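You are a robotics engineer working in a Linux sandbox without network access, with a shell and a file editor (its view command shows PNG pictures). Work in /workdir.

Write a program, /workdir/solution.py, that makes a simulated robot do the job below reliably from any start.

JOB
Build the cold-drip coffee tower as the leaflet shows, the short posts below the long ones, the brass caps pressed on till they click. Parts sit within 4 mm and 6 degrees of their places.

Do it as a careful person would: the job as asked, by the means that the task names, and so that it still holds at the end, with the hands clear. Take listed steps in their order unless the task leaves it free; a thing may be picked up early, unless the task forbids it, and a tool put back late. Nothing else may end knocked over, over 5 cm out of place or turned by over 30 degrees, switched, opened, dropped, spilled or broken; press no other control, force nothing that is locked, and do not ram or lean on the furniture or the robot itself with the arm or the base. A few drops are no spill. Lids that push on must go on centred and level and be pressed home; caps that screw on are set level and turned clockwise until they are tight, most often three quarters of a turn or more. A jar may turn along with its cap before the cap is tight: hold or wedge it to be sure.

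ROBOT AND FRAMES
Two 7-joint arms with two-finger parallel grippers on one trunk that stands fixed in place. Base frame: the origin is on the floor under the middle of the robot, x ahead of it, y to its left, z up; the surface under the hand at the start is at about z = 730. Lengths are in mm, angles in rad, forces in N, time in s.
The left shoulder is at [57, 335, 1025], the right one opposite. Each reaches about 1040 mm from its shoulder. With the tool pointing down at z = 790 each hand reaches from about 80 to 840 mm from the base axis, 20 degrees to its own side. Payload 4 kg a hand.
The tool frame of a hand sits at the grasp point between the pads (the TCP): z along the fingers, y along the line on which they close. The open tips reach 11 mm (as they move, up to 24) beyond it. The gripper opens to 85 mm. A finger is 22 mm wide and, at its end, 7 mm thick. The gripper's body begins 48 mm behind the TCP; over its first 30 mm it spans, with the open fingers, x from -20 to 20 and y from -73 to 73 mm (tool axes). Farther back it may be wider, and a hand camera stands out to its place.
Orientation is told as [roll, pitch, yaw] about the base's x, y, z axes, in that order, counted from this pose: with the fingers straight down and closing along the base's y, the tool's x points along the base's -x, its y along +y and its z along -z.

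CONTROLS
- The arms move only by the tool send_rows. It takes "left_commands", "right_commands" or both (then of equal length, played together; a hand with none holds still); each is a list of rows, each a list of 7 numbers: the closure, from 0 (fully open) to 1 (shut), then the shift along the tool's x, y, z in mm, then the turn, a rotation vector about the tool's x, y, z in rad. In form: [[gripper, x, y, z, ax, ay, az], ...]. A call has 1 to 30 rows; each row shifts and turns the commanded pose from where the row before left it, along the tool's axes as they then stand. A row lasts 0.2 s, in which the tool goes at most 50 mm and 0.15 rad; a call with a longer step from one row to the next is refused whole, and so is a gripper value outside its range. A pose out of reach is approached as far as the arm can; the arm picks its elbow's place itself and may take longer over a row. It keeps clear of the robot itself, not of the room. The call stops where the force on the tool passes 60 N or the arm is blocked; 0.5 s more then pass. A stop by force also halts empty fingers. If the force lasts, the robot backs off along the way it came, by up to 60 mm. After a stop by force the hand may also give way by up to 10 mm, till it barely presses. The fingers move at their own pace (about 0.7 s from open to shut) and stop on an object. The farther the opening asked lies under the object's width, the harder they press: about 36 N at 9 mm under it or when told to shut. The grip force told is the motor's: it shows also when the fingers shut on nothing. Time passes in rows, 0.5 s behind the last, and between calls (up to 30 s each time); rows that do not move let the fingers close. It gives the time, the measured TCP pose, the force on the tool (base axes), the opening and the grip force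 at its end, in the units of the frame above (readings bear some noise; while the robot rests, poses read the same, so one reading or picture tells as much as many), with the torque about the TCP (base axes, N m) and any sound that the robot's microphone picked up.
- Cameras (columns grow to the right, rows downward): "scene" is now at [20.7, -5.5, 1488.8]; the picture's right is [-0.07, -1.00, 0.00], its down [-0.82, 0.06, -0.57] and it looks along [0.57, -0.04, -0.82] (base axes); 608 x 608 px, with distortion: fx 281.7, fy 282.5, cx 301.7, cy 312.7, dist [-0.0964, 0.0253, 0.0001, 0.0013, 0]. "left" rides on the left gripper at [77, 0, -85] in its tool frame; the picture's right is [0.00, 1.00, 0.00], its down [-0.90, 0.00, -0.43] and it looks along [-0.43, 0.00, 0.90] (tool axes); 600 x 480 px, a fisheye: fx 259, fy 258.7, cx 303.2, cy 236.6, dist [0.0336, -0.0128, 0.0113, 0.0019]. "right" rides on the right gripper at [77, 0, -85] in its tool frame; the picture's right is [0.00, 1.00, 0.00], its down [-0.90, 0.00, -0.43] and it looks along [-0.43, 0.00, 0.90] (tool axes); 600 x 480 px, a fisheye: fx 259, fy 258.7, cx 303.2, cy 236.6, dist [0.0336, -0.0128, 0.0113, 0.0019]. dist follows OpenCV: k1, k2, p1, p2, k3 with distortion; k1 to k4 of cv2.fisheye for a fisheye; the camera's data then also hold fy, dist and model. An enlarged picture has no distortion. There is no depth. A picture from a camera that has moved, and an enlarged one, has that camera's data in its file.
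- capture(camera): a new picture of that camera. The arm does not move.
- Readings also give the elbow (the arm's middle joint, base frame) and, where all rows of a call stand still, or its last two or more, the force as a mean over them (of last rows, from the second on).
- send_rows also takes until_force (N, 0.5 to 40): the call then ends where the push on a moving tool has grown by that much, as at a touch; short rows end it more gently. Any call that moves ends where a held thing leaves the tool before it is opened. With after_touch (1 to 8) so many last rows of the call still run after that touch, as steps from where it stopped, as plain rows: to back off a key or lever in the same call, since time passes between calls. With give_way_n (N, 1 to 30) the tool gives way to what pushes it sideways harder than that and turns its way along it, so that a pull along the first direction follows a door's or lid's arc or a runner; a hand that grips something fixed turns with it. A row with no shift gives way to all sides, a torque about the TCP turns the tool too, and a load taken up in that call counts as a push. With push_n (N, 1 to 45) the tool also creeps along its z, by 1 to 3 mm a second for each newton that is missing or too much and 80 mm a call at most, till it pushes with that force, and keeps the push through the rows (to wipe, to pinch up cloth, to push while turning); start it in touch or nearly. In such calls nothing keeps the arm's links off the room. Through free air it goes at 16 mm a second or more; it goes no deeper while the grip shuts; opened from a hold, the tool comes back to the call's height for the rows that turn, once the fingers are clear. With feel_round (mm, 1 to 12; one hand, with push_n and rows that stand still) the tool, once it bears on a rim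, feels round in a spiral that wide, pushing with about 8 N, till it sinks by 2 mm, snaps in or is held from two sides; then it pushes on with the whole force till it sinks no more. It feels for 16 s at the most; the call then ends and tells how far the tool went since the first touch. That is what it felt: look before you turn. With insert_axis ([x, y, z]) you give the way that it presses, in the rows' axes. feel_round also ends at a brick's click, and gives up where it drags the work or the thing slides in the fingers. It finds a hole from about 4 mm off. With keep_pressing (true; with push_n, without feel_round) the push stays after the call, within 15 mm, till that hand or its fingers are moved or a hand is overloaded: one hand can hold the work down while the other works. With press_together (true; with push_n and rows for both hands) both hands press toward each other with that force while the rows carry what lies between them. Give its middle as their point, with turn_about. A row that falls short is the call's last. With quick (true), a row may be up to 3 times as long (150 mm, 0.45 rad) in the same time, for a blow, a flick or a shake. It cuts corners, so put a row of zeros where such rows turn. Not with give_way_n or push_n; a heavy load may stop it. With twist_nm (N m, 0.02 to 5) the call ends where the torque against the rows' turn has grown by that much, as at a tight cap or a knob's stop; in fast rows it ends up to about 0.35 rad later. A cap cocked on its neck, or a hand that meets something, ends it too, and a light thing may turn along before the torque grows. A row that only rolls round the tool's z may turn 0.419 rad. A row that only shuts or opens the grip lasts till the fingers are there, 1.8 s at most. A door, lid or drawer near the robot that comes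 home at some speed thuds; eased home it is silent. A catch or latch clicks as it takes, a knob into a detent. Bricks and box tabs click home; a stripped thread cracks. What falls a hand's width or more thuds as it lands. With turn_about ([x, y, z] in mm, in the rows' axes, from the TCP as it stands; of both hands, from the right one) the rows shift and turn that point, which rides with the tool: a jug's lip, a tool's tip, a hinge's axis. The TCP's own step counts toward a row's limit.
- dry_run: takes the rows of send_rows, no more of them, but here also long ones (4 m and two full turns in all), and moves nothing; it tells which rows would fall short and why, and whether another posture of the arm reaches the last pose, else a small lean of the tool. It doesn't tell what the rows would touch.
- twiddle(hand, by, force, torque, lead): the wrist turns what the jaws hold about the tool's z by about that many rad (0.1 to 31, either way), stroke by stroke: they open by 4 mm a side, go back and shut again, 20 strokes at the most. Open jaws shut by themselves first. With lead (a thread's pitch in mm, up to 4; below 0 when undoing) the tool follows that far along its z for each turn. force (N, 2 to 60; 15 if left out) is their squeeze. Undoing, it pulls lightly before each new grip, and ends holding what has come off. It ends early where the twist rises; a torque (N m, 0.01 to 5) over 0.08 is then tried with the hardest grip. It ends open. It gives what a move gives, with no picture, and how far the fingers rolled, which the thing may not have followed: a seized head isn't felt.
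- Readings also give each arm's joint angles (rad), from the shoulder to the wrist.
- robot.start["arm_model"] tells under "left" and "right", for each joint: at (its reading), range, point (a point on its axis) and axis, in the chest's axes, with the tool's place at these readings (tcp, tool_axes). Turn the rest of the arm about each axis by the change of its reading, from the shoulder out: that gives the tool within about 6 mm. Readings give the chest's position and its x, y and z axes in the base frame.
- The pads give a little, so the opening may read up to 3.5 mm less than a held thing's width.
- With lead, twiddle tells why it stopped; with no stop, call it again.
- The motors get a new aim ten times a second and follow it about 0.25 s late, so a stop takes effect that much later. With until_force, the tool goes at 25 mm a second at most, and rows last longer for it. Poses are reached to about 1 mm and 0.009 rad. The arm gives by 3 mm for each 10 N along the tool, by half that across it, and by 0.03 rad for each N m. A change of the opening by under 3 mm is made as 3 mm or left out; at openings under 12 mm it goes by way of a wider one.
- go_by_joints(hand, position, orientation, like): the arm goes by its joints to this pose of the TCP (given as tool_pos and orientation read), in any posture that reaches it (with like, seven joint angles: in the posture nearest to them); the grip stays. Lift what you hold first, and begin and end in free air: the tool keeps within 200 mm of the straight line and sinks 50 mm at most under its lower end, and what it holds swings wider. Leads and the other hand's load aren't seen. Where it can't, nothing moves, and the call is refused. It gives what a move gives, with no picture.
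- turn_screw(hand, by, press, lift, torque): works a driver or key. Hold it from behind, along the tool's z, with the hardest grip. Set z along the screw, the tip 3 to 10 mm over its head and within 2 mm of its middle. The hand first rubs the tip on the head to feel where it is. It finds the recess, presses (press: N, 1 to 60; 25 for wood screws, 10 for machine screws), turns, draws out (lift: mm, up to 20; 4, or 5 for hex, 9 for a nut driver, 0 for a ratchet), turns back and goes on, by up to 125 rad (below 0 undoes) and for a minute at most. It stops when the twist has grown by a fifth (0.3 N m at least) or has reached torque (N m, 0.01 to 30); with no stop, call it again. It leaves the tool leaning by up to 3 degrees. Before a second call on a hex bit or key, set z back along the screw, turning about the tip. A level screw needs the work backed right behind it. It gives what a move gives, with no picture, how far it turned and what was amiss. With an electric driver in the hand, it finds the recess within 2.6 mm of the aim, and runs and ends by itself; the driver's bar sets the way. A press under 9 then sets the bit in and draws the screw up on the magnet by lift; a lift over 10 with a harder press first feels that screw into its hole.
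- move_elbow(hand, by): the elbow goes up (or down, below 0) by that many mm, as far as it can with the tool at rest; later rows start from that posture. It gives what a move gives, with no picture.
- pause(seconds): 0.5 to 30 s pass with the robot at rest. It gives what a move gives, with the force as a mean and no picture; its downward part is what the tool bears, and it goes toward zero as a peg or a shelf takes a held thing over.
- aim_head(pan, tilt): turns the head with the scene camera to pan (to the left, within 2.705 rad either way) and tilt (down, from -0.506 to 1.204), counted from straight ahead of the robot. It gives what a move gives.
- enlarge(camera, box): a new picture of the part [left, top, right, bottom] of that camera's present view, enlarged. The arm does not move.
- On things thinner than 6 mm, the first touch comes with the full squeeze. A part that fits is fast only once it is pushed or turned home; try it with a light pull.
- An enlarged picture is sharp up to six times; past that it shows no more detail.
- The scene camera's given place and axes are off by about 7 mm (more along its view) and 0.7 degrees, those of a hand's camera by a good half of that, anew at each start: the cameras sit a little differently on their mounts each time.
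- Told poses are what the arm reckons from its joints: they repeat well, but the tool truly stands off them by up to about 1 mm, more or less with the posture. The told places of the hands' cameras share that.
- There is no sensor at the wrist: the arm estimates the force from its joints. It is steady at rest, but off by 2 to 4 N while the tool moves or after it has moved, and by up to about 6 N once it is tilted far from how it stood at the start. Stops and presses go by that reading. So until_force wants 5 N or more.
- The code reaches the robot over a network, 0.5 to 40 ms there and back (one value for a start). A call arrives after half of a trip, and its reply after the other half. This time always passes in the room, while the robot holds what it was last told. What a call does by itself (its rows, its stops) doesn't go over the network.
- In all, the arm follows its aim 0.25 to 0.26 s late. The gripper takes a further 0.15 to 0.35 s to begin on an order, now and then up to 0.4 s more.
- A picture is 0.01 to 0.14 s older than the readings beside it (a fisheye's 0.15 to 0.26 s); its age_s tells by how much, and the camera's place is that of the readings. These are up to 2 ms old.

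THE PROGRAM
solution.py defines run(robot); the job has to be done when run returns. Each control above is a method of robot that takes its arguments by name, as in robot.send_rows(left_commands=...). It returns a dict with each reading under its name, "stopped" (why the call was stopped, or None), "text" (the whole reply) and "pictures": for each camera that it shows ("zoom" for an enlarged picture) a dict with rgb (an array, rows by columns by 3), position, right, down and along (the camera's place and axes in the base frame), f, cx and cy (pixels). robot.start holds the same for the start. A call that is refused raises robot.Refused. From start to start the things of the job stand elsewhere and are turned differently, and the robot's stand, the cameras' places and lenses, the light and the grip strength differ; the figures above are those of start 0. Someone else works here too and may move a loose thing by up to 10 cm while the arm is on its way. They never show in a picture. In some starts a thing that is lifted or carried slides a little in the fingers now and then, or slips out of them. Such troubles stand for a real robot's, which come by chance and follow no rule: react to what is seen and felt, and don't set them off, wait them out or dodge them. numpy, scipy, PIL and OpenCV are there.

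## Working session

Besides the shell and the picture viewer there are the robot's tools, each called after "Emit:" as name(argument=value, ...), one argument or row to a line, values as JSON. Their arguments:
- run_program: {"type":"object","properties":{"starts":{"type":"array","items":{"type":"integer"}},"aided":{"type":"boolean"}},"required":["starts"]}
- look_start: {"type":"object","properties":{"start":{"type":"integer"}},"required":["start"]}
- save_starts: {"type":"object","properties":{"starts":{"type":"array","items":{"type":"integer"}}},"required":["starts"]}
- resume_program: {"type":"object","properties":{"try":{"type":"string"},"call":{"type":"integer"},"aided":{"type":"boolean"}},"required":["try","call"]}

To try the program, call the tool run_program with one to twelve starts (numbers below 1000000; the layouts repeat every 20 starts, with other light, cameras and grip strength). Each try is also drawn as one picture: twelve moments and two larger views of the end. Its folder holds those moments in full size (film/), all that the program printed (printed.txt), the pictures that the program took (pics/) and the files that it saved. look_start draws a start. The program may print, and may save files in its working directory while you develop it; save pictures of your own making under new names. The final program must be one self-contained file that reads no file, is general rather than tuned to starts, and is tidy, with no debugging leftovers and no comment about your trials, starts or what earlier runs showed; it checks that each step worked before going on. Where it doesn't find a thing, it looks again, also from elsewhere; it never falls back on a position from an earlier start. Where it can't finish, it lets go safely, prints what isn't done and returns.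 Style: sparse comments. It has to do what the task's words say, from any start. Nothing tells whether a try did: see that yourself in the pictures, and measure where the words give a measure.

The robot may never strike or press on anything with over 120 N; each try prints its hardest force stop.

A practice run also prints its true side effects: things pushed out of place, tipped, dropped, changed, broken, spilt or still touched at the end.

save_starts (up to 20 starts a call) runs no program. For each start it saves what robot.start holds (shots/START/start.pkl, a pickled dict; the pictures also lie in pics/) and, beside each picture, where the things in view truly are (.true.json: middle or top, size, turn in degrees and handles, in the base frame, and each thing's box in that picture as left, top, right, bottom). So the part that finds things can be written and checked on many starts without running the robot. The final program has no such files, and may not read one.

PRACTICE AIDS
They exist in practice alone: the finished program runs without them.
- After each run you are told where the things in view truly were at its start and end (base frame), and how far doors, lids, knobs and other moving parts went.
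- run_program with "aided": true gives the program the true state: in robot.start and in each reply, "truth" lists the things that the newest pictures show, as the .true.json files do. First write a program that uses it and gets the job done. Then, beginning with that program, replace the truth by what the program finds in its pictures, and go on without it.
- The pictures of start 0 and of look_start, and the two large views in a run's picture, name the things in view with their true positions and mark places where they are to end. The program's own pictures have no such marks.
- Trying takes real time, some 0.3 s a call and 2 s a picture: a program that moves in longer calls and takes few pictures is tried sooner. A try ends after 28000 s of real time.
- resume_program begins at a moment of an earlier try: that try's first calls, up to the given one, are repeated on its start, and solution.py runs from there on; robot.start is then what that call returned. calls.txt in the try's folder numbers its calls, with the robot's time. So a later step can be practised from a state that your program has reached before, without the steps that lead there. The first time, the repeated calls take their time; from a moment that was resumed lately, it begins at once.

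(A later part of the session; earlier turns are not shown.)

```bash
cd /workdir; ls; cat build.sh; wc -l src/*.py dev/*.py; nproc; free -g
```

```text
__pycache__
build.sh
cal0.py
cal1.py
dev
geo.py
kin.py
mont.py
my
pics
runs
shots
side.py
solution.py
src
start0
t1.py
t2.py
viz.py
#!/bin/bash
cd /workdir; cat src/[0-9]*.py > solution.py
for d in "$@"; do cat dev/$d.py >> solution.py; done
python3 -m py_compile solution.py
   90 src/1_geometry.py
  175 src/2_arm.py
   84 src/3_seeing.py
  261 src/4_shapes.py
   30 dev/cal.py
   16 dev/survey.py
  656 total
2
               total        used        free      shared  buff/cache   available
Mem:               3           0           3           0           0           3
Swap:              0           0           0
```

```bash
cd /workdir; cat src/1_geometry.py src/2_arm.py
```

```text
"""Builds the cold-drip coffee tower. Lengths are in mm, angles in rad, forces in N."""
import heapq
from dataclasses import dataclass, field

import cv2
import numpy as np
from scipy.optimize import least_squares
from scipy.spatial.transform import Rotation

UP = np.array([0.0, 0.0, 1.0])
FINGERS_DOWN = np.diag([-1.0, 1.0, -1.0])
TABLE_Z = 730.0


class Trouble(Exception):
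    """A step did not work."""


# ---------------------------------------------------------------- geometry

def unit(v):
    return v / np.maximum(np.linalg.norm(v, axis=-1, keepdims=True), 1e-9)


def turn(axis, angle):
    """Rotation matrices about coordinate axis 0, 1 or 2."""
    angle = np.asarray(angle, float)
    i, j = (axis + 1) % 3, (axis + 2) % 3
    m = np.zeros(angle.shape + (3, 3))
    m[..., axis, axis] = 1
    m[..., i, i] = m[..., j, j] = np.cos(angle)
    m[..., j, i] = np.sin(angle)
    m[..., i, j] = -np.sin(angle)
    return m


def pose(place=(0, 0, 0), axes=np.eye(3)):
    place, axes = np.asarray(place, float), np.asarray(axes, float)
    m = np.zeros(np.broadcast_shapes(place.shape[:-1], axes.shape[:-2]) + (4, 4))
    m[..., :3, :3], m[..., :3, 3], m[..., 3, 3] = axes, place, 1
    return m


def spun(angle):
    return pose(axes=turn(2, angle))


def shifted(frame, by):
    return pose(by) @ frame


def raised(frame, height):
    return shifted(frame, np.multiply.outer(height, UP))


def nudge(step):
    """The pose for three shifts and a rotation vector."""
    return pose(step[:3], Rotation.from_rotvec(step[3:6]).as_matrix())


def inverse(frame):
    return np.linalg.inv(frame)


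def carry(frame, points):
    return points @ np.swapaxes(frame[..., :3, :3], -1, -2) + frame[..., None, :3, 3]


def rotation_between(a, b):
    return Rotation.from_matrix(a[:3, :3].T @ b[:3, :3]).as_rotvec()


def yaw_of(frame):
    return np.arctan2(frame[1, 0], frame[0, 0])


def tilt_of(frame):
    return np.arccos(np.clip(frame[2, 2], -1, 1))


def apart(a, b):
    """Level distance of two poses."""
    return np.linalg.norm(a[:2, 3] - b[:2, 3])


def leaning(heading, lean, spin=np.pi):
    """Tool axes with the fingers leaning toward heading; a spin of pi has the camera on top."""
    return turn(2, heading) @ turn(1, -np.asarray(lean)) @ FINGERS_DOWN @ turn(2, spin)


# ---------------------------------------------------------------- the arms' shape

JOINT_LIMITS = np.array([[-3.05, -2.19, -3.05, 0.04, -3.05, -2.04, -3.05],
                         [3.05, 2.19, 3.05, 2.53, 3.05, 2.04, 3.05]])
JOINT_OFFSETS = np.array([[60, 330, 896.4], [0, 5.4, 128.4], [0, 6.4, 210.4], [0, -6.4, 210.4],
                          [0, -6.4, 208.4], [0, -0.3, 105.9], [0, 0, 167.5]])
UPPER_ARM, FOREARM, HAND = 420.8, 314.3, 309.55
TOOL_IN_FLANGE = np.diag([-1.0, -1.0, 1.0])
FULL_GAP = 85.2


def forward(side, q):
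    """The tool's pose and the joints' places; side is 1 for the left arm, -1 for the right."""
    axes, place, joints = np.eye(3), np.zeros(q.shape[:-1] + (3,)), []
    for i, offset in enumerate(JOINT_OFFSETS * [1, side, 1]):
        place = place + axes @ offset
        joints.append(place)
        axes = axes @ (turn(1, q[..., i]) if i % 2 else turn(2, (side if i else -side) * q[..., i]))
    return pose(place + 142.05 * axes[..., 2], axes @ TOOL_IN_FLANGE), np.stack(joints, -2)


def backward(side, tool, swivel, wrist_sign):
    """Joint angles for tool poses, the elbow swivelled outward from upright; NaN out of reach."""
    shoulder = np.array([59, side * 335, 1024.8])
    swivel = np.asarray(swivel)[..., None]
    wrist = tool[..., :3, 3] - HAND * tool[..., :3, 2]
    with np.errstate(invalid='ignore'):
        for _ in range(3):
            span = np.linalg.norm(wrist - shoulder, axis=-1, keepdims=True)
            out = (wrist - shoulder) / span
            top = unit(UP - out[..., 2:] * out)
            along = (UPPER_ARM ** 2 - FOREARM ** 2 + span ** 2) / (2 * span)
            off = np.cos(swivel) * top + np.sin(swivel) * side * np.cross(top, out)
            upper = along * out + np.sqrt(UPPER_ARM ** 2 - along ** 2) * off
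            a, b = np.arctan2(upper[..., 1], upper[..., 0]), np.arccos(upper[..., 2] / UPPER_ARM)
            axes = turn(2, a) @ turn(1, b)
            fore = np.einsum('...ji,...j->...i', axes, wrist - shoulder - upper)
            c, d = np.arctan2(fore[..., 1], fore[..., 0]), np.arccos(fore[..., 2] / FOREARM)
            m = np.swapaxes(axes @ turn(2, c) @ turn(1, d), -1, -2) @ tool[..., :3, :3] @ TOOL_IN_FLANGE
            s = wrist_sign
            q = np.stack([-side * a, b, side * c, d, side * np.arctan2(s * m[..., 1, 2], s * m[..., 0, 2]),
                          s * np.arccos(m[..., 2, 2]), side * np.arctan2(s * m[..., 2, 1], -s * m[..., 2, 0])], -1)
            wrist = wrist + tool[..., :3, 3] - forward(side, q)[0][..., :3, 3]
    return q


def awkwardness(q):
    """A cost that grows toward joint limits and singular postures; infinite at them."""
    room = np.concatenate([np.minimum(q - JOINT_LIMITS[0], JOINT_LIMITS[1] - q),
                           q[..., 3:4] - 0.3, np.abs(q[..., 5:6]) - 0.1, q[..., 1:2] + 0.05], -1)
    cost = (np.maximum(0, 1 - room / 0.4) ** 2).sum(-1) * 6
    return np.where((room > 0.08).all(-1), cost, np.inf)


def tip_reach(gap):
    """How far the finger tips stand beyond the TCP."""
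    return np.sqrt(57.15 ** 2 - (gap / 2 - 5.2) ** 2) - 32.6


def finger_balls(gap):
    """Balls (x, y, z, radius) in the tool frame that fill the fingers; the pads come first."""
    half, tip = gap / 2, tip_reach(gap)
    one = [(x, half + 3.3, tip - z, 3.4) for x in (-7.7, 0, 7.7) for z in (3.4, 11, 19, 27, 35)]
    one += [(x, half + 10, tip - z, 4) for x in (-3.5, 3.5) for z in (11, 22, 33)]
    one += [(x, half + y, tip - z, 8) for x in (-11, 11) for y, z in ((8, 45), (23, 48))]
    knee = np.array([half + 23, tip - 48]), np.array([56 + gap * 0.11, -64 - gap * 0.27])
    root = np.array([half + 8, tip - 45]), np.array([13, -80])
    for a, b in (knee, root):
        one += [(x, *(a + t * (b - a)), 9) for x in (-10, 10) for t in (0.33, 0.66, 1)]
    one = np.array(one)
    return np.stack([one, one * [1, -1, 1, 1]], 1).reshape(-1, 4)


PAD_BALLS = 30
BODY_BALLS = np.array(
    [(0, y, -67, 21) for y in (-12, 12)] + [(0, y, -88, 22) for y in (-24, 0, 24)]
    + [(x, y, -112, 18) for x in (-14, 14) for y in (-16, 16)]
    + [(-40, y, z, 19) for y in (-10, 10) for z in (-97, -112)]
    + [(85, 0, -99, 22), (58, 0, -112, 9)] + [(60, y, -154, 20) for y in (-30, 0, 30)]
    + [(0, 0, z, 42) for z in (-135, -165, -195, -225)] + [(0, 0, -260, 52), (0, 0, -310, 64)], float)


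def hand_balls(gap, load=None):
    return np.vstack([finger_balls(gap), BODY_BALLS] + ([] if load is None else [load]))


def link_balls(joints):
    shoulder, elbow, wrist = (joints[..., i:i + 1, :] for i in (1, 3, 5))
    t = np.linspace(0.2, 1, 5)[:, None]
    places = np.concatenate([shoulder + t * (elbow - shoulder), elbow + t[:-1] * (wrist - elbow)], -2)
    return places, np.array([54, 54, 54, 58, 64, 54, 50, 50, 54.0])


class Obstacles:
    """Boxes, cylinders (each a pose and sizes) and balls that a moving arm keeps clear of."""

    def __init__(self, boxes=(), cylinders=(), balls=np.zeros((0, 4))):
        self.boxes, self.cylinders, self.balls = list(boxes), list(cylinders), balls

    def distance(self, points, reach=110):
        shape, points = points.shape[:-1], points.reshape(-1, 3).astype(np.float32)
        best = np.full(len(points), reach, np.float32)
        for frame, half in self.boxes:
            over = np.abs(carry(inverse(frame).astype(np.float32), points)) - np.float32(half)
            best = np.minimum(best, np.linalg.norm(np.maximum(over, 0), axis=1) + np.minimum(over.max(1), 0))
        for frame, radius, low, high in self.cylinders:
            middle = frame[:3, 3] + frame[:3, 2] * (low + high) / 2
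            offset = points - middle.astype(np.float32)
            square = np.einsum('ij,ij->i', offset, offset)
            near = np.flatnonzero(square < (np.hypot(radius, (high - low) / 2) + reach) ** 2)
            z = offset[near] @ frame[:3, 2]
            side, end = np.sqrt(np.maximum(square[near] - z * z, 0)) - radius, np.abs(z) - (high - low) / 2
            gap = np.hypot(np.maximum(side, 0), np.maximum(end, 0)) + np.minimum(np.maximum(side, end), 0)
            best[near] = np.minimum(best[near], gap)
        for ball in self.balls.astype(np.float32):
            offset = points - ball[:3]
            best = np.minimum(best, np.sqrt(np.einsum('ij,ij->i', offset, offset)) - ball[3])
        return best.reshape(shape)

    def hand_clearance(self, tools, balls):
        return (self.distance(carry(tools, balls[:, :3])) - balls[:, 3]).min(-1)

    def link_clearance(self, joints):
        places, radii = link_balls(joints)
        return (self.distance(places) - radii).min(-1)

    def clearance(self, side, q, balls):
        tools, joints = forward(side, q)
        return np.minimum(self.hand_clearance(tools, balls), self.link_clearance(joints))


def find_route(side, start, goal, balls, obstacles, rest):
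    """Postures from start to goal whose straight joint moves keep clear of the obstacles."""
    ends = obstacles.clearance(side, np.array([start, goal]), balls)
    end_places = forward(side, np.array([start, goal]))[0][:, :3, 3]

    def is_free(a, b, margin):
        q = np.linspace(a, b, int(np.abs(b - a) @ [70, 70, 50, 50, 30, 30, 10]) + 3)
        away = np.linalg.norm(forward(side, q)[0][:, None, :3, 3] - end_places, axis=-1)
        needed = np.minimum(margin, (ends - 1.5 + 0.15 * away).min(-1))
        return all((obstacles.clearance(side, q[k::4], balls) >= needed[k::4]).all() for k in range(min(4, len(q))))

    rng = np.random.default_rng(0)
    for margin, count in ((25, 0), (25, 40), (20, 120), (10, 200)):
        blend = start + rng.random((count, 1)) * (goal - start)
        lifted = blend + rng.random((count, 1)) * (rest - blend) * [0.3, 1, 0.3, 0.5, 0, 0.3, 0]
        extra = np.clip(lifted + rng.normal(0, 0.15, (count, 7)), *(JOINT_LIMITS * 0.97))
        extra[:, 3] = np.maximum(extra[:, 3], 0.4)
        if count:
            extra = extra[obstacles.clearance(side, extra, balls) > margin + 5]
        nodes = np.vstack([start, goal, extra])
        cost = np.abs(nodes[:, None] - nodes).max(-1) + 0.1 * np.abs(nodes[:, None] - nodes).sum(-1) + 0.3
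        heap, done = [(0.0, 0.0, [0])], set()
        while heap:
            _, spent, path = heapq.heappop(heap)
            last = path[-1]
            if last in done or (len(path) > 1 and not is_free(nodes[path[-2]], nodes[last], margin)):
                continue
            if last == 1:
                return list(nodes[path])
            done.add(last)
            for k in set(range(len(nodes))) - done:
                heapq.heappush(heap, (spent + cost[last, k] + cost[k, 1], spent + cost[last, k], path + [k]))
    raise Trouble('no clear way for the arm')


def short_legs(side, a, b):
    """Splits a joint move till the tool stays near the straight line of each leg."""
    places = forward(side, np.linspace(a, b, 15))[0][:, :3, 3]
    sag = min(places[0, 2], places[-1, 2]) - places[:, 2].min()
    if sag < 25 and np.linalg.norm(places - np.linspace(places[0], places[-1], 15), axis=1).max() < 100:
        return [b]
    return short_legs(side, a, (a + b) / 2) + short_legs(side, (a + b) / 2, b)
```

```bash
cd /workdir; cat src/3_seeing.py src/4_shapes.py
```

```text
# ---------------------------------------------------------------- pictures

class View:
    """A picture and its camera; fix is the calibrated step from the told pose to the true one."""

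    def __init__(self, picture, fix, balls=np.zeros((0, 4))):
        self.picture, self.balls = picture, balls
        axes = Rotation.from_matrix(np.array([picture[k] for k in ('right', 'down', 'along')]).T).as_matrix()
        self.told = pose(picture['position'], axes)
        self.frame = self.told @ nudge(fix)
        self.image = cv2.GaussianBlur(np.sqrt(picture['rgb'].astype(np.float32) + 8) * 20, (0, 0), 0.7)
        column = cv2.blur(self.image, (1, 7))
        slope = np.linalg.norm(column[:, 2:] - column[:, :-2], axis=2)
        self.grain = np.median(slope[picture['rgb'][:, 1:-1].max(2) >= np.median(picture['rgb'])]) + 0.1

    @property
    def eye(self):
        return self.frame[:3, 3]

    def project(self, points):
        p = self.picture
        x, y, z = np.moveaxis((points - self.eye) @ self.frame[:3, :3], -1, 0)
        if p.get('model') == 'fisheye':
            off = np.hypot(x, y) + 1e-9
            angle = np.minimum(np.arctan2(off, z), 1.5)
            scale = angle * np.polyval([*p['dist'][::-1], 1], angle ** 2) / off
            x, y = x * scale, y * scale
        else:
            x, y = x / np.maximum(z, 1e-3), y / np.maximum(z, 1e-3)
            if 'dist' in p:
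                k1, k2, p1, p2, k3 = p['dist']
                r = x * x + y * y
                s = np.polyval([k3, k2, k1, 1], r)
                x, y = x * s + 2 * p1 * x * y + p2 * (r + 2 * x * x), y * s + p1 * (r + 2 * y * y) + 2 * p2 * x * y
        return np.stack([p['f'] * x + p['cx'], p.get('fy', p['f']) * y + p['cy']], -1)

    def shows(self, pixels, border=3):
        height, width = self.image.shape[:2]
        inside = ((pixels > border) & (pixels < [width - 1 - border, height - 1 - border])).all(-1)
        if self.picture.get('model') == 'fisheye':
            inside &= np.linalg.norm(pixels - [self.picture['cx'], self.picture['cy']], axis=-1) < 295 - border
        return inside

    def scale(self, point):
        """Pixels to the millimetre at a point."""
        return self.picture['f'] / max((point - self.eye) @ self.frame[:3, 2], 0.6 * np.linalg.norm(point - self.eye))

    def past_hands(self, points):
        """Which points the robot's own balls do not hide."""
        rays = points - self.eye
        length = np.linalg.norm(rays, axis=1, keepdims=True)
        centres, radii = self.balls[:, :3] - self.eye, self.balls[:, 3] + 2.2
        along = np.clip(rays / length @ centres.T, 0, length)
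        miss = (centres ** 2).sum(1) - 2 * along * (rays / length @ centres.T) + along ** 2
        return ~((miss < radii ** 2) & (np.linalg.norm(centres, axis=1) > radii + 5)).any(1)


def sample(image, pixels):
    """Bilinear samples for a two-dimensional array of pixel places."""
    pixels = np.clip(pixels, -50, 5000).astype(np.float32)
    return cv2.remap(image, pixels[..., 0], pixels[..., 1], cv2.INTER_LINEAR, borderMode=cv2.BORDER_REPLICATE)


def stitch(pictures):
    """Joins enlargements from one camera pose into one picture."""
    f = np.mean([p['f'] for p in pictures])
    spans = np.array([(np.array([[0, 0], p['rgb'].shape[1::-1]]) - [p['cx'], p['cy']]) * f / p['f'] for p in pictures])
    low = spans[:, 0].min(0)
    size = tuple((spans[:, 1].max(0) - low).astype(int))
    total, weight = np.zeros((*size[::-1], 3), np.float32), np.zeros(size[::-1], np.float32)
    for p, span in zip(pictures, spans):
        warp = np.c_[np.eye(2) * f / p['f'], span[0] - low]
        cover = cv2.warpAffine(np.ones(p['rgb'].shape[:2], np.float32), warp, size) > 0.999
        total[cover] += cv2.warpAffine(p['rgb'].astype(np.float32), warp, size)[cover]
        weight += cover
    return dict(pictures[0], rgb=total / np.maximum(weight, 1)[..., None], f=f, cx=-low[0], cy=-low[1])


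def log_colours(rgb):
    """Red and blue against green, and brightness, as logarithms."""
    r, g, b = np.moveaxis(np.log(np.asarray(rgb, np.float32) + 6), -1, 0)
    return np.stack([r - g, b - g, g], -1)


# ---------------------------------------------------------------- the parts' shapes

class Body:
    """A turned solid. Its profile runs up the outside; a third number marks a visible crease."""
    GRAIN = 0.25

    def __init__(self, profile, centre=(0, 0)):
        self.corners = np.array([p[:2] for p in profile], float)
        self.creases = [len(p) > 2 for p in profile]
        self.centre = np.array([*centre, 0.0])
        self.low = self.corners[:, 1].min() - 1
        cells = np.round((self.corners - [0, self.low]) / self.GRAIN).astype(np.int32)
        filled = cv2.fillPoly(np.zeros(cells.max(0)[::-1] + 4, np.uint8), [cells], 1)
        self.filled = cv2.erode(filled, np.ones((3, 3), np.uint8)).astype(bool)

    def contains(self, points):
        p = points - self.centre
        rows, columns = self.filled.shape
        return self.filled[np.clip((p[..., 2] - self.low) / self.GRAIN + 0.5, 0, rows - 1).astype(int),
                           np.clip(np.hypot(p[..., 0], p[..., 1]) / self.GRAIN + 0.5, 0, columns - 1).astype(int)]

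    def edges(self, eye, step):
        """Points and tangents of the silhouette and creases as seen from eye."""
        eye = eye - self.centre
        reach, bearing = max(np.hypot(*eye[:2]), 1e-6), np.arctan2(eye[1], eye[0])
        normals = np.diff(self.corners, axis=0)[:, ::-1] * [1, -1]
        found = []
        for i in range(1, len(self.corners) - 1):
            r, z = self.corners[i]
            points, tangents, angles = circle(r, z, step)
            facing = np.outer(reach * np.cos(angles - bearing) - r, normals[i - 1:i + 1, 0]) \
                + (eye[2] - z) * normals[i - 1:i + 1, 1]
            convex = np.linalg.det(normals[i - 1:i + 1]) > 0
            keep = (convex & (facing.prod(1) < 0)) | self.creases[i]
            found.append((points[keep], tangents[keep]))
            (r1, z1), (out, up) = self.corners[i + 1], normals[i]
            if out > 0 and abs(r - up * (eye[2] - z) / out) < reach:
                half = np.arccos((r - up * (eye[2] - z) / out) / reach)
                count = round(np.hypot(r1 - r, z1 - z) / step)
                t = (np.arange(count)[:, None] + 0.5) / max(count, 1)
                for angle in (bearing - half, bearing + half):
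                    a, b = (np.array([u * np.cos(angle), u * np.sin(angle), v]) for u, v in ((r, z), (r1, z1)))
                    found.append((a + t * (b - a), np.tile(unit(b - a), (count, 1))))
        return np.vstack([f[0] for f in found]) + self.centre, np.vstack([f[1] for f in found])


def circle(radius, z, step):
    angles = np.linspace(0, 2 * np.pi, int(np.clip(2 * np.pi * radius / step, 14, 140)), endpoint=False)
    c, s = np.cos(angles), np.sin(angles)
    return np.c_[radius * c, radius * s, z + 0 * c], np.c_[-s, c, 0 * c], angles


@dataclass(eq=False)
class Shape:
    name: str
    material: str
    bodies: list
    hull: list                                      # cylinders (radius, low, high) that enclose it
    holes: list = field(default_factory=list)       # (place, radius) of further round edges

    @property
    def height(self):
        return self.hull[-1][2]

    @property
    def radius(self):
        return max(h[0] for h in self.hull)

    def edges(self, eye, step):
        found = [body.edges(eye, step) for body in self.bodies]
        for place, radius in self.holes:
            points, tangents, _ = circle(radius, 0, step / 2)
            found.append((points + place, tangents))
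        return np.vstack([f[0] for f in found]), np.vstack([f[1] for f in found])

    def balls(self):
        """Balls that cover the part, for planning while it is held."""
        found = []
        for radius, low, high in self.hull:
            size = max(min(radius, (high - low) / 2, 14), 3)
            ring = circle(radius - size, 0, 1.3 * size)[0] if radius > size + 1 else np.zeros((1, 3))
            for z in np.linspace(low + size, high - size, int((high - low) / (1.5 * size)) + 1):
                found += [(x, y, z, size + 1) for x, y, _ in ring]
        return np.array(found)


BASE_TOP, PEG_LENGTH, PIN_LENGTH, SHELF_THICKNESS = 20.0, 18.0, 28.0, 12.0
POST_PLACES = 64 * turn(2, np.arange(3) * 2 * np.pi / 3)[:, :, 0]
THIRD = 2 * np.pi / 3


def pin_profile(low, top):
    return [(5, low), (5, top - 1.4, 1), (3.7, top, 1), (0, top)]


def post_shape(name, length):
    top = length + PIN_LENGTH
    profile = [(0, 0), (9, 0), (10, 1), (10, length - 1), (9, length, 1)] + pin_profile(length, top)
    return Shape(name, 'pale', [Body(profile)], [(10, 0, length), (5, length, top)])


BASE = Shape('tower base', 'dark', [
    Body([(0, 0), (86.5, 0), (88, 1.5), (88, 17.6), (87.3, 19.3), (85.6, 20), (0, 20)]),
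    Body([(34.7, 20), (38, 20), (38, 24, 1), (34.7, 24, 1), (34.7, 20)]),
    *[Body([(0, 20)] + pin_profile(20, 38), p[:2]) for p in POST_PLACES]], [(88, 0, 24), (69, 24, 38)])
SHELF = Shape('round shelf', 'dark', [
    Body([(19.5, 6), (19.5, 0, 1), (83.5, 0), (85, 1.5), (85, 10), (84.4, 11.4), (83, 12), (19.5, 12, 1), (19.5, 6)])],
    [(85, 0, 12)], [(p + 12 * UP, 5.6) for p in POST_PLACES])
SHORT_POST, LONG_POST = post_shape('short post', 100), post_shape('long post', 140)
CARAFE = Shape('glass carafe', 'glass', [
    Body([(0, 0), (32.5, 0), (34, 1.5), (34, 33), (20.5, 66), (20.5, 78), (23.3, 86, 1), (20.8, 86, 1),
          (18, 78), (18, 66), (31.5, 33), (31.5, 3), (0, 3)])], [(34, 0, 46), (29, 46, 60), (23.5, 60, 86)])
CYLINDER = Shape('glass cylinder', 'glass', [
    Body([(0, 0), (18.7, 0), (18.7, 10), (27, 10), (27, 90, 1), (24.3, 90, 1), (24.3, 14, 1), (0, 14)])],
    [(19, 0, 10), (27, 10, 90)])
FLASK = Shape('water flask', 'glass', [
    Body([(0, 0), (15, 0), (15, 12), (23, 12), (36, 34), (36, 70), (21.5, 95), (21.5, 110, 1), (19, 110, 1),
          (19, 95), (33.5, 70), (33.5, 34), (21, 15), (0, 15)])],
    [(15, 0, 12), (30, 12, 24), (36, 24, 82), (29, 82, 95), (21.5, 95, 110)])
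FILTER = Shape('coffee filter', 'white', [
    Body([(0, 0), (23, 0), (23, 3.5), (22.5, 4), (2, 4), (2, 70), (7, 70), (7, 83.3), (5.3, 85), (0, 85)])],
    [(23, 0, 4), (2, 4, 70), (7, 70, 85)])
VALVE = Shape('drip valve', 'brass', [
    Body([(0, 0), (2, 0), (4.5, 8), (4.5, 20), (17.5, 20), (19, 21.5), (19, 32), (26, 32), (26, 46.8), (24.8, 48),
          (15.6, 48, 1), (15.6, 35), (0, 35)])], [(15, 0, 20), (19, 20, 32), (26, 32, 48)])
STOPPER = Shape('flask stopper', 'dark', [
    Body([(0, 0), (17.5, 0), (18.5, 1), (18.5, 7), (25, 7), (25, 13.8), (23.8, 15), (7, 15, 1), (7, 28), (5, 30),
          (0, 30)])], [(18.5, 0, 7), (25, 7, 15), (7, 15, 30)])
CAP = Shape('brass cap', 'brass', [
    Body([(0, 18), (5.5, 18), (5.5, 0, 1), (9.5, 0), (9.5, 18), (7.5, 24), (3.5, 26.6), (0, 27)])], [(9.5, 0, 27)])


@dataclass(eq=False)
class Part:
    shape: Shape
    frame: np.ndarray
    built: bool = False


# ---------------------------------------------------------------- fitting shapes to pictures

RAY_STEPS = np.r_[0.8, 1.5, 2.5, np.arange(4, 30, 2), np.arange(30, 200, 4)]


def outline(shape, frame, view, others=(), spacing=7):
    """The visible edge points and tangents of a shape, in its own frame."""
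    step = np.clip(spacing / view.scale(frame[:3, 3] + frame[:3, 2] * shape.height / 2), 0.7, 8)
    points, tangents = shape.edges(carry(inverse(frame), view.eye[None])[0], step)
    world = carry(frame, points)
    keep = view.shows(view.project(world), 6) & view.past_hands(world)
    points, tangents, world = points[keep], tangents[keep], world[keep]
    rays = unit(view.eye - world)
    hidden = np.zeros(len(points), bool)
    for part in [Part(shape, frame), *others]:
        if part.shape.material != 'glass':
            middle = part.frame[:3, 3] + part.frame[:3, 2] * part.shape.height / 2 - world
            size = np.hypot(part.shape.radius, part.shape.height / 2)
            near = np.linalg.norm(np.cross(middle, rays), axis=1) < size
            begin = np.maximum((middle * rays).sum(1) - size, 0)[near, None]
            along = np.minimum(begin + RAY_STEPS, np.linalg.norm(view.eye - world[near], axis=1)[:, None])
            local = carry(inverse(part.frame), world[near, None] + along[..., None] * rays[near, None])
            for body in part.shape.bodies:
                hidden[near] |= body.contains(local).any(1)
    return points[~hidden], tangents[~hidden]


def in_picture(view, frame, points, tangents):
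    """Pixel places and unit normals of edge points."""
    pixels = view.project(carry(frame, points))
    along = unit(view.project(carry(frame, points + 0.1 * tangents)) - pixels)
    return pixels, along[..., ::-1] * [1, -1]


def edge_field(view, sharp, spread):
    """Edge directions as doubled angles, weighted by how far they stand above the grain."""
    image = cv2.GaussianBlur(view.image, (0, 0), sharp)
    gx, gy = cv2.Sobel(image, cv2.CV_32F, 1, 0), cv2.Sobel(image, cv2.CV_32F, 0, 1)
    power = (gx * gx + gy * gy).sum(2)
    doubled = np.dstack([(gx * gx - gy * gy).sum(2), 2 * (gx * gy).sum(2)])
    doubled /= (power + 5 * np.median(power[view.picture['rgb'].max(2) > 45]) + 1e-3)[..., None]
    return cv2.GaussianBlur(doubled, (0, 0), spread)


def match(view, field_, frames, points, tangents):
    """How well the outline lies on the picture's edges, for each of many poses."""
    scores = []
    for some in np.array_split(frames, len(frames) // 2000 + 1):
        pixels, n = in_picture(view, some, points, tangents)
        c, s = np.moveaxis(sample(field_, pixels), -1, 0)
        agree = c * (n[..., 0] ** 2 - n[..., 1] ** 2) + 2 * s * n[..., 0] * n[..., 1]
        scores.append((agree * view.shows(pixels)).mean(1))
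    return np.concatenate(scores)


def nearest_edges(view, pixels, normals, reach):
    """For each point the offset along its normal of the likeliest edge, and how clear that is."""
    offsets = np.arange(-reach - 1.5, reach + 1.6, 0.5)
    line = pixels[:, None] + offsets[:, None] * normals[:, None]
    beside = normals[:, None, ::-1] * [1, -1]
    colours = sum(sample(view.image, line + k * beside) for k in (-3, -1.5, 0, 1.5, 3)) / 5
    slope = np.linalg.norm(colours[:, 4:] - colours[:, :-4], axis=2)
    offsets = offsets[2:-2]
    peak = (slope[:, 1:-1] >= slope[:, :-2]) & (slope[:, 1:-1] > slope[:, 2:])
    worth = peak * np.sqrt(slope[:, 1:-1]) * np.exp(-(offsets[1:-1] / reach) ** 2)
    k, rows = worth.argmax(1) + 1, np.arange(len(pixels))
    a, b, c = slope[rows, k - 1], slope[rows, k], slope[rows, k + 1]
    found = offsets[k] + 0.25 * np.clip((a - c) / np.minimum(a - 2 * b + c, -1e-6), -1, 1)
    return found, peak.any(1) * b ** 2 / (b ** 2 + (2.5 * view.grain) ** 2)


def refine(shape, frame, views, sigmas, pivot=None, others=(), reaches=(2.5, 1.8, 1.2, 0.8, 0.6, 0.5)):
    """Moves a pose onto the pictures' edges, by shifts and turns of the given sizes in pivot's frame.

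    Gives the pose and the share of the outline that lies on an edge."""
    pivot = frame if pivot is None else pivot
    local, sigmas = inverse(pivot) @ frame, np.asarray(sigmas, float)
    free, step, share = np.flatnonzero(sigmas), np.zeros(6), 0.0
    for reach in reaches:
        slopes, misses, weights, hits = [], [], [], []
        for view in views:
            points, tangents = outline(shape, frame, view, others)
            if len(points) < 8:
                continue
            pixels, normals = in_picture(view, frame, points, tangents)
            scale = view.scale(carry(frame, points).mean(0))
            miss, clear = nearest_edges(view, pixels, normals, max(reach * scale, 1.5))
            trials = np.array([pivot @ nudge(step + 0.01 * sigmas * np.eye(6)[k]) @ local for k in free])
            slopes.append(((view.project(carry(trials, points)) - pixels) * normals).sum(-1).T / 0.01)
            misses.append(miss)
            weights.append(np.c_[clear / (1 + 0.15 * scale) ** 2, 0 * clear + max(0.4 * reach * scale, 0.5)])
            hits.append(clear * (np.abs(miss) < max(0.4 * scale, 1.0)))
        if not slopes:
            return frame, 0.0
        slopes, misses, (weights, slack) = np.vstack(slopes), np.concatenate(misses), np.vstack(weights).T
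        change, share = np.zeros(len(free)), np.concatenate(hits).mean()
        for _ in range(6):
            w = weights / (1 + ((misses - slopes @ change) / slack) ** 2)
            change = np.linalg.solve(slopes.T * w @ slopes + np.eye(len(free)),
                                     slopes.T * w @ misses - step[free] / sigmas[free])
        step[free] += change * sigmas[free]
        frame = pivot @ nudge(step) @ local
    return frame, share


def search(shape, frame, views, frames, step, others=()):
    """The pose among frames, all near frame, whose outline fits the pictures best."""
    total = np.zeros(len(frames))
    for view in views:
        points, tangents = outline(shape, frame, view, others, spacing=14)
        if len(points) >= 8:
            scale = view.scale(carry(frame, points).mean(0))
            total += len(points) * match(view, edge_field(view, np.clip(0.3 * scale, 0.7, 2), max(0.45 * step * scale, 0.5)),
                                         frames, points, tangents)
    return frames[total.argmax()]


def level_grid(reach, step):
    x, y = np.meshgrid(*[np.arange(-reach, reach + 1e-6, step)] * 2)
    return np.stack([x, y, 0 * x], -1)[np.hypot(x, y) <= reach + 1e-6]
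```

```bash
cd /workdir; cat viz.py geo.py mont.py cal1.py dev/survey.py dev/cal.py; ls runs runs/007_start0 shots/0 shots/0/pics my | head -120
```

```text
from solution import *
from PIL import Image
from mont import mont
def draw(v,parts,others=(),k=1.0,crop=None,stretch=False):
    im=v.picture['rgb'].astype(float)
    if stretch:
        lo,hi=np.percentile(im,[1,99]);im=(im-lo)/(hi-lo)*255
    im=cv2.resize(np.clip(im,0,255).astype(np.uint8),None,fx=k,fy=k,interpolation=cv2.INTER_CUBIC);U=[]
    for p in parts:
        pts,t=outline(p.shape,p.frame,v,[o for o in others if o is not p])
        for u in (v.project(carry(p.frame,pts))+.5)*k: cv2.circle(im,tuple(u.astype(int)),1,(255,0,255),-1);U.append(u)
    im=Image.fromarray(im)
    if crop and U:
        c=(np.min(U,0)+np.max(U,0))/2;h=max(np.ptp(U,axis=0).max()/2*1.15,40)
        im=im.crop((int(c[0]-h),int(c[1]-h),int(c[0]+h),int(c[1]+h))).resize((crop,crop),Image.LANCZOS)
    return im
import json,pickle
SH={s.name:s for s in(BASE,SHELF,SHORT_POST,LONG_POST,CARAFE,CYLINDER,FLASK,FILTER,VALVE,STOPPER,CAP)}
def true_frame(o):
    sh=SH[o['name']]
    if o['tilt']<5: return pose([*o['centre'][:2],o['foot_top_z'][0]],turn(2,np.radians(o['yaw']+90)))
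    A=turn(2,np.radians(o['yaw']))@turn(1,np.radians(o['tilt']));return pose(o['centre']-A[:,2]*sh.height/2,A)
def truth(s):
    seen={}
    for c in('scene','left','right'):
        for o in json.load(open(f'/workdir/shots/{s%20}/pics/000_{c}.true.json'))['things']: seen[o['name'],tuple(o['centre'])]=o
    return [Part(SH[o['name']],true_frame(o)) for o in seen.values()]
import numpy as np, cv2, pickle, json
def proj(pic,P):
    C=np.array([pic['right'],pic['down'],pic['along']])
    q=(np.asarray(P,float)-pic['position'])@C.T
    x,y,z=q[...,0],q[...,1],q[...,2]
    m=pic.get('model')
    if m=='fisheye':
        r=np.hypot(x,y)+1e-9; t=np.arctan2(r,z); k=pic['dist']
        s=t*(1+k[0]*t**2+k[1]*t**4+k[2]*t**6+k[3]*t**8)/r; x,y=x*s,y*s
    else:
        x,y=x/z,y/z
        if m:
            k1,k2,p1,p2,k3=pic['dist']; r=x*x+y*y; s=1+k1*r+k2*r*r+k3*r**3
            x,y=x*s+2*p1*x*y+p2*(r+2*x*x),y*s+p1*(r+2*y*y)+2*p2*x*y
    return np.stack([pic['f']*x+pic['cx'],pic.get('fy',pic['f'])*y+pic['cy']],-1)
def top(pic,z=730,x=(150,1350),y=(750,-750),res=2):
    X,Y=np.meshgrid(np.arange(x[1],x[0],-res),np.arange(y[0],y[1],-res),indexing='ij')
    uv=proj(pic,np.stack([X,Y,np.full(X.shape,z)],-1)).astype(np.float32)
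    return cv2.remap(pic['rgb'],uv[...,0],uv[...,1],cv2.INTER_LINEAR)
def start(s): return pickle.load(open(f'/workdir/shots/{s}/start.pkl','rb'))
import sys
from PIL import Image
def mont(out, files, cols, scale=1.0):
    ims=[Image.open(f).convert('RGB') if isinstance(f,str) else f for f in files]
    ims=[i.resize((int(i.width*scale),int(i.height*scale)),Image.LANCZOS) for i in ims]
    w=max(i.width for i in ims);h=max(i.height for i in ims)
    rows=(len(ims)+cols-1)//cols
    M=Image.new('RGB',(w*cols,h*rows))
    for k,i in enumerate(ims): M.paste(i,((k%cols)*w,(k//cols)*h))
    M.save(out)
if __name__=='__main__':
    mont(sys.argv[1],sys.argv[4:],int(sys.argv[2]),float(sys.argv[3]))
from solution import *
import pickle
log=pickle.load(open('runs/006_start0/log.pkl','rb'))
def circ(c,r,n): a=np.arange(n)*2*np.pi/n; return np.array(c)+r*np.c_[np.cos(a),np.sin(a),0*a]
def model(m):
    x,y,yaw,Rb,zb,ro,zr,ri,pr,pz,r0,z=m
    return [circ([x,y,zb+z],Rb,90),circ([x,y,zr+z],ro,60),circ([x,y,zr+z],ri,60)]+[circ([x+pr*np.cos(yaw+k*2.0944),y+pr*np.sin(yaw+k*2.0944),pz+z],r0,16) for k in range(3)]
S=np.r_[1,1,1,.001,.001,.001]
def pr(v,X,P): v.frame=v.told@nudge(X[:6]*S); return v.project(P)
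def edges(v,X,L):
    us=[pr(v,X,c) for c in model(X[6:])]
    t=np.vstack([np.roll(u,-1,0)-np.roll(u,1,0) for u in us]);u=np.vstack(us);n=unit(t[:,::-1]*[1,-1])
    k=np.arange(-L,L+.01,.1)
    sm=lambda o:sample(v.image,u[:,None]+n[:,None]*(k+o)[None,:,None])
    G=np.linalg.norm(sm(.5)-sm(-.5),axis=2);j=(G*np.exp(-k**2/2/(1.*L)**2)).argmax(1)
    return u+n*k[j][:,None],n
from mont import mont
from PIL import Image
ims=[]
for h in('left','right'):
    al=[(l['w'],View(l['pic'],np.zeros(6))) for l in log if l['cam']==h and 'dist' not in l['pic']]
    V=[v for w,v in al if w==1]
    X=np.r_[0,0,0,0,0,0,640,-45,0,88,748,38,754,35,64,766.7,5,0]
    for L in(20,20,16,12,8,6,4,3,3,2,2,2):
        O=[edges(v,X,L) for v in V]
        res=lambda X:np.concatenate([((pr(v,X,np.vstack(model(X[6:])))-u)*n).sum(1) for v,(u,n) in zip(V,O)])
        fr=[0,1,2,3,4,5,6,7,8]+([9,10,11,12,13,16] if L<8 else []);E=np.eye(18)[fr];s=least_squares(lambda d:res(X+d@E),np.zeros(len(fr)),loss='cauchy',f_scale=L/4,x_scale='jac');X=X+s.x@E
    print(X.round(2).tolist(),np.median(abs(s.fun)))
    for w,v in al:
        u,n=edges(v,X,3)
        s=least_squares(lambda d:((pr(v,X,np.vstack(model(X[6:]))+d)-u)*n).sum(1),np.zeros(3),loss='cauchy',f_scale=.3);print(w,s.x.round(2),np.median(abs(s.fun)).round(2))
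    np.save(f'my/fix0{h}.npy',X[:6]*S)
    for v in V[:2]:
        im=v.picture['rgb'].copy()
        for u in pr(v,X,np.vstack(model(X[6:]))): cv2.circle(im,tuple((u+.5).astype(int)),0,(0,255,0),-1)
        ims.append(Image.fromarray(im))
mont('my/a.png',ims[:2],2,1.3)
import pickle
def go(robot,h,q):
    s=1 if h=='left' else -1
    T=forward(s,np.array(q,float))[0]
    r=robot.go_by_joints(hand=h,position=T[:3,3].tolist(),orientation=Rotation.from_matrix(T[:3,:3]@FINGERS_DOWN).as_euler('xyz').tolist(),like=list(map(float,q)))
    if r['stopped']: print(r['text'])
    return r
def run(robot):
    log=[]
    go(robot,'left',[-.2,.2,0,1.25,0,.7,1.2]); r=go(robot,'right',[0.05,.2,0,1.25,0,.7,1.2])
    robot.aim_head(pan=0,tilt=.92);robot.pause(seconds=.5)
    log.append(robot.capture(camera='scene')['pictures']['scene'])
    for v in (205,300):
        for u in (130,240,350):
            log.append(robot.enlarge(camera='scene',box=[u,v,u+125,v+125])['pictures']['zoom'])
    pickle.dump(log,open('log.pkl','wb'))
import pickle
def go(robot,h,q):
    s=1 if h=='left' else -1
    T=forward(s,np.array(q,float))[0]
    r=robot.go_by_joints(hand=h,position=T[:3,3].tolist(),orientation=Rotation.from_matrix(T[:3,:3]@FINGERS_DOWN).as_euler('xyz').tolist(),like=list(map(float,q)))
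    if r['stopped']: print(r['text'])
    return r
def run(robot):
    log=[];B=np.array([640,-45,755.])
    park={'left':np.array([-.2,.2,0,1.25,0,.7,1.2]),'right':np.array([0.05,.2,0,1.25,0,.7,1.2])}
    for h in park: go(robot,h,park[h])
    obs=Obstacles([(pose([600,0,730]),[400,500,90]),(pose([520,160,730]),[60,100,185]),(pose([1000,200,730]),[130,220,300]),(pose([0,-1520,1000]),[2000,1000,2000])])
    for h,sg in(('left',1),('right',-1)):
        q0=park[h]
        for k,(hd,ln,sp,d) in enumerate([(-.6,.6,1,150),(-.6,.3,1,85),(-.6,.3,.5,110),(-.6,.2,1.5,110),(-1.2,.6,1,120),(-1.0,.3,.2*sg,120),(0,0,0,0)]):
            R=leaning(sg*hd,ln,sp*np.pi);T=pose(B-R[:,2]*d+[0,0,40],R)
            q=backward(sg,T,.1,1) if d else park[h]
            route=find_route(sg,q0,q,hand_balls(85),obs,park[h])
            for a,b in zip(route,route[1:]):
                for c in short_legs(sg,a,b): r=go(robot,h,c)
            q0=q
            if not d: break
            for w in ((0,.5,1) if k in(1,4) else (1,)):
                if w: r=robot.pause(seconds=w)
                if w==1:
                    pic=robot.capture(camera=h)['pictures'][h];log.append(dict(cam=h,w=w,pic=pic,read={k:v for k,v in r.items() if k!='pictures'}))
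                u,v=View(robot.start['pictures'][h],np.zeros(6)).project(carry(pose(robot.start[h+'_tool_pos'],FINGERS_DOWN)@inverse(T),B[None]))[0]
                pic=robot.enlarge(camera=h,box=[int(u-105),int(v-105),int(u+105),int(v+105)])['pictures']['zoom']
                log.append(dict(cam=h,w=w,pic=pic,read={k:v for k,v in r.items() if k!='pictures'}))
    pickle.dump(log,open('log.pkl','wb'))
my:
a.png
b.png
fix0.npy
fix0left.npy
fix0right.npy

runs:
001_start0
003_start0
004_start0
005_start0
006_start0
007_start0
007_start1
007_start2
007_start3
007_start4
007_start5
007_start6
007_start7
007_start8
007_start9

runs/007_start0:
calls.txt
film
film.png
log.pkl
pics
printed.txt
solution.py

shots/0:
pics
start.pkl

shots/0/pics:
000_left.json
000_left.png
000_left.true.json
000_right.json
000_right.png
000_right.true.json
000_scene.json
000_scene.png
000_scene.true.json
```

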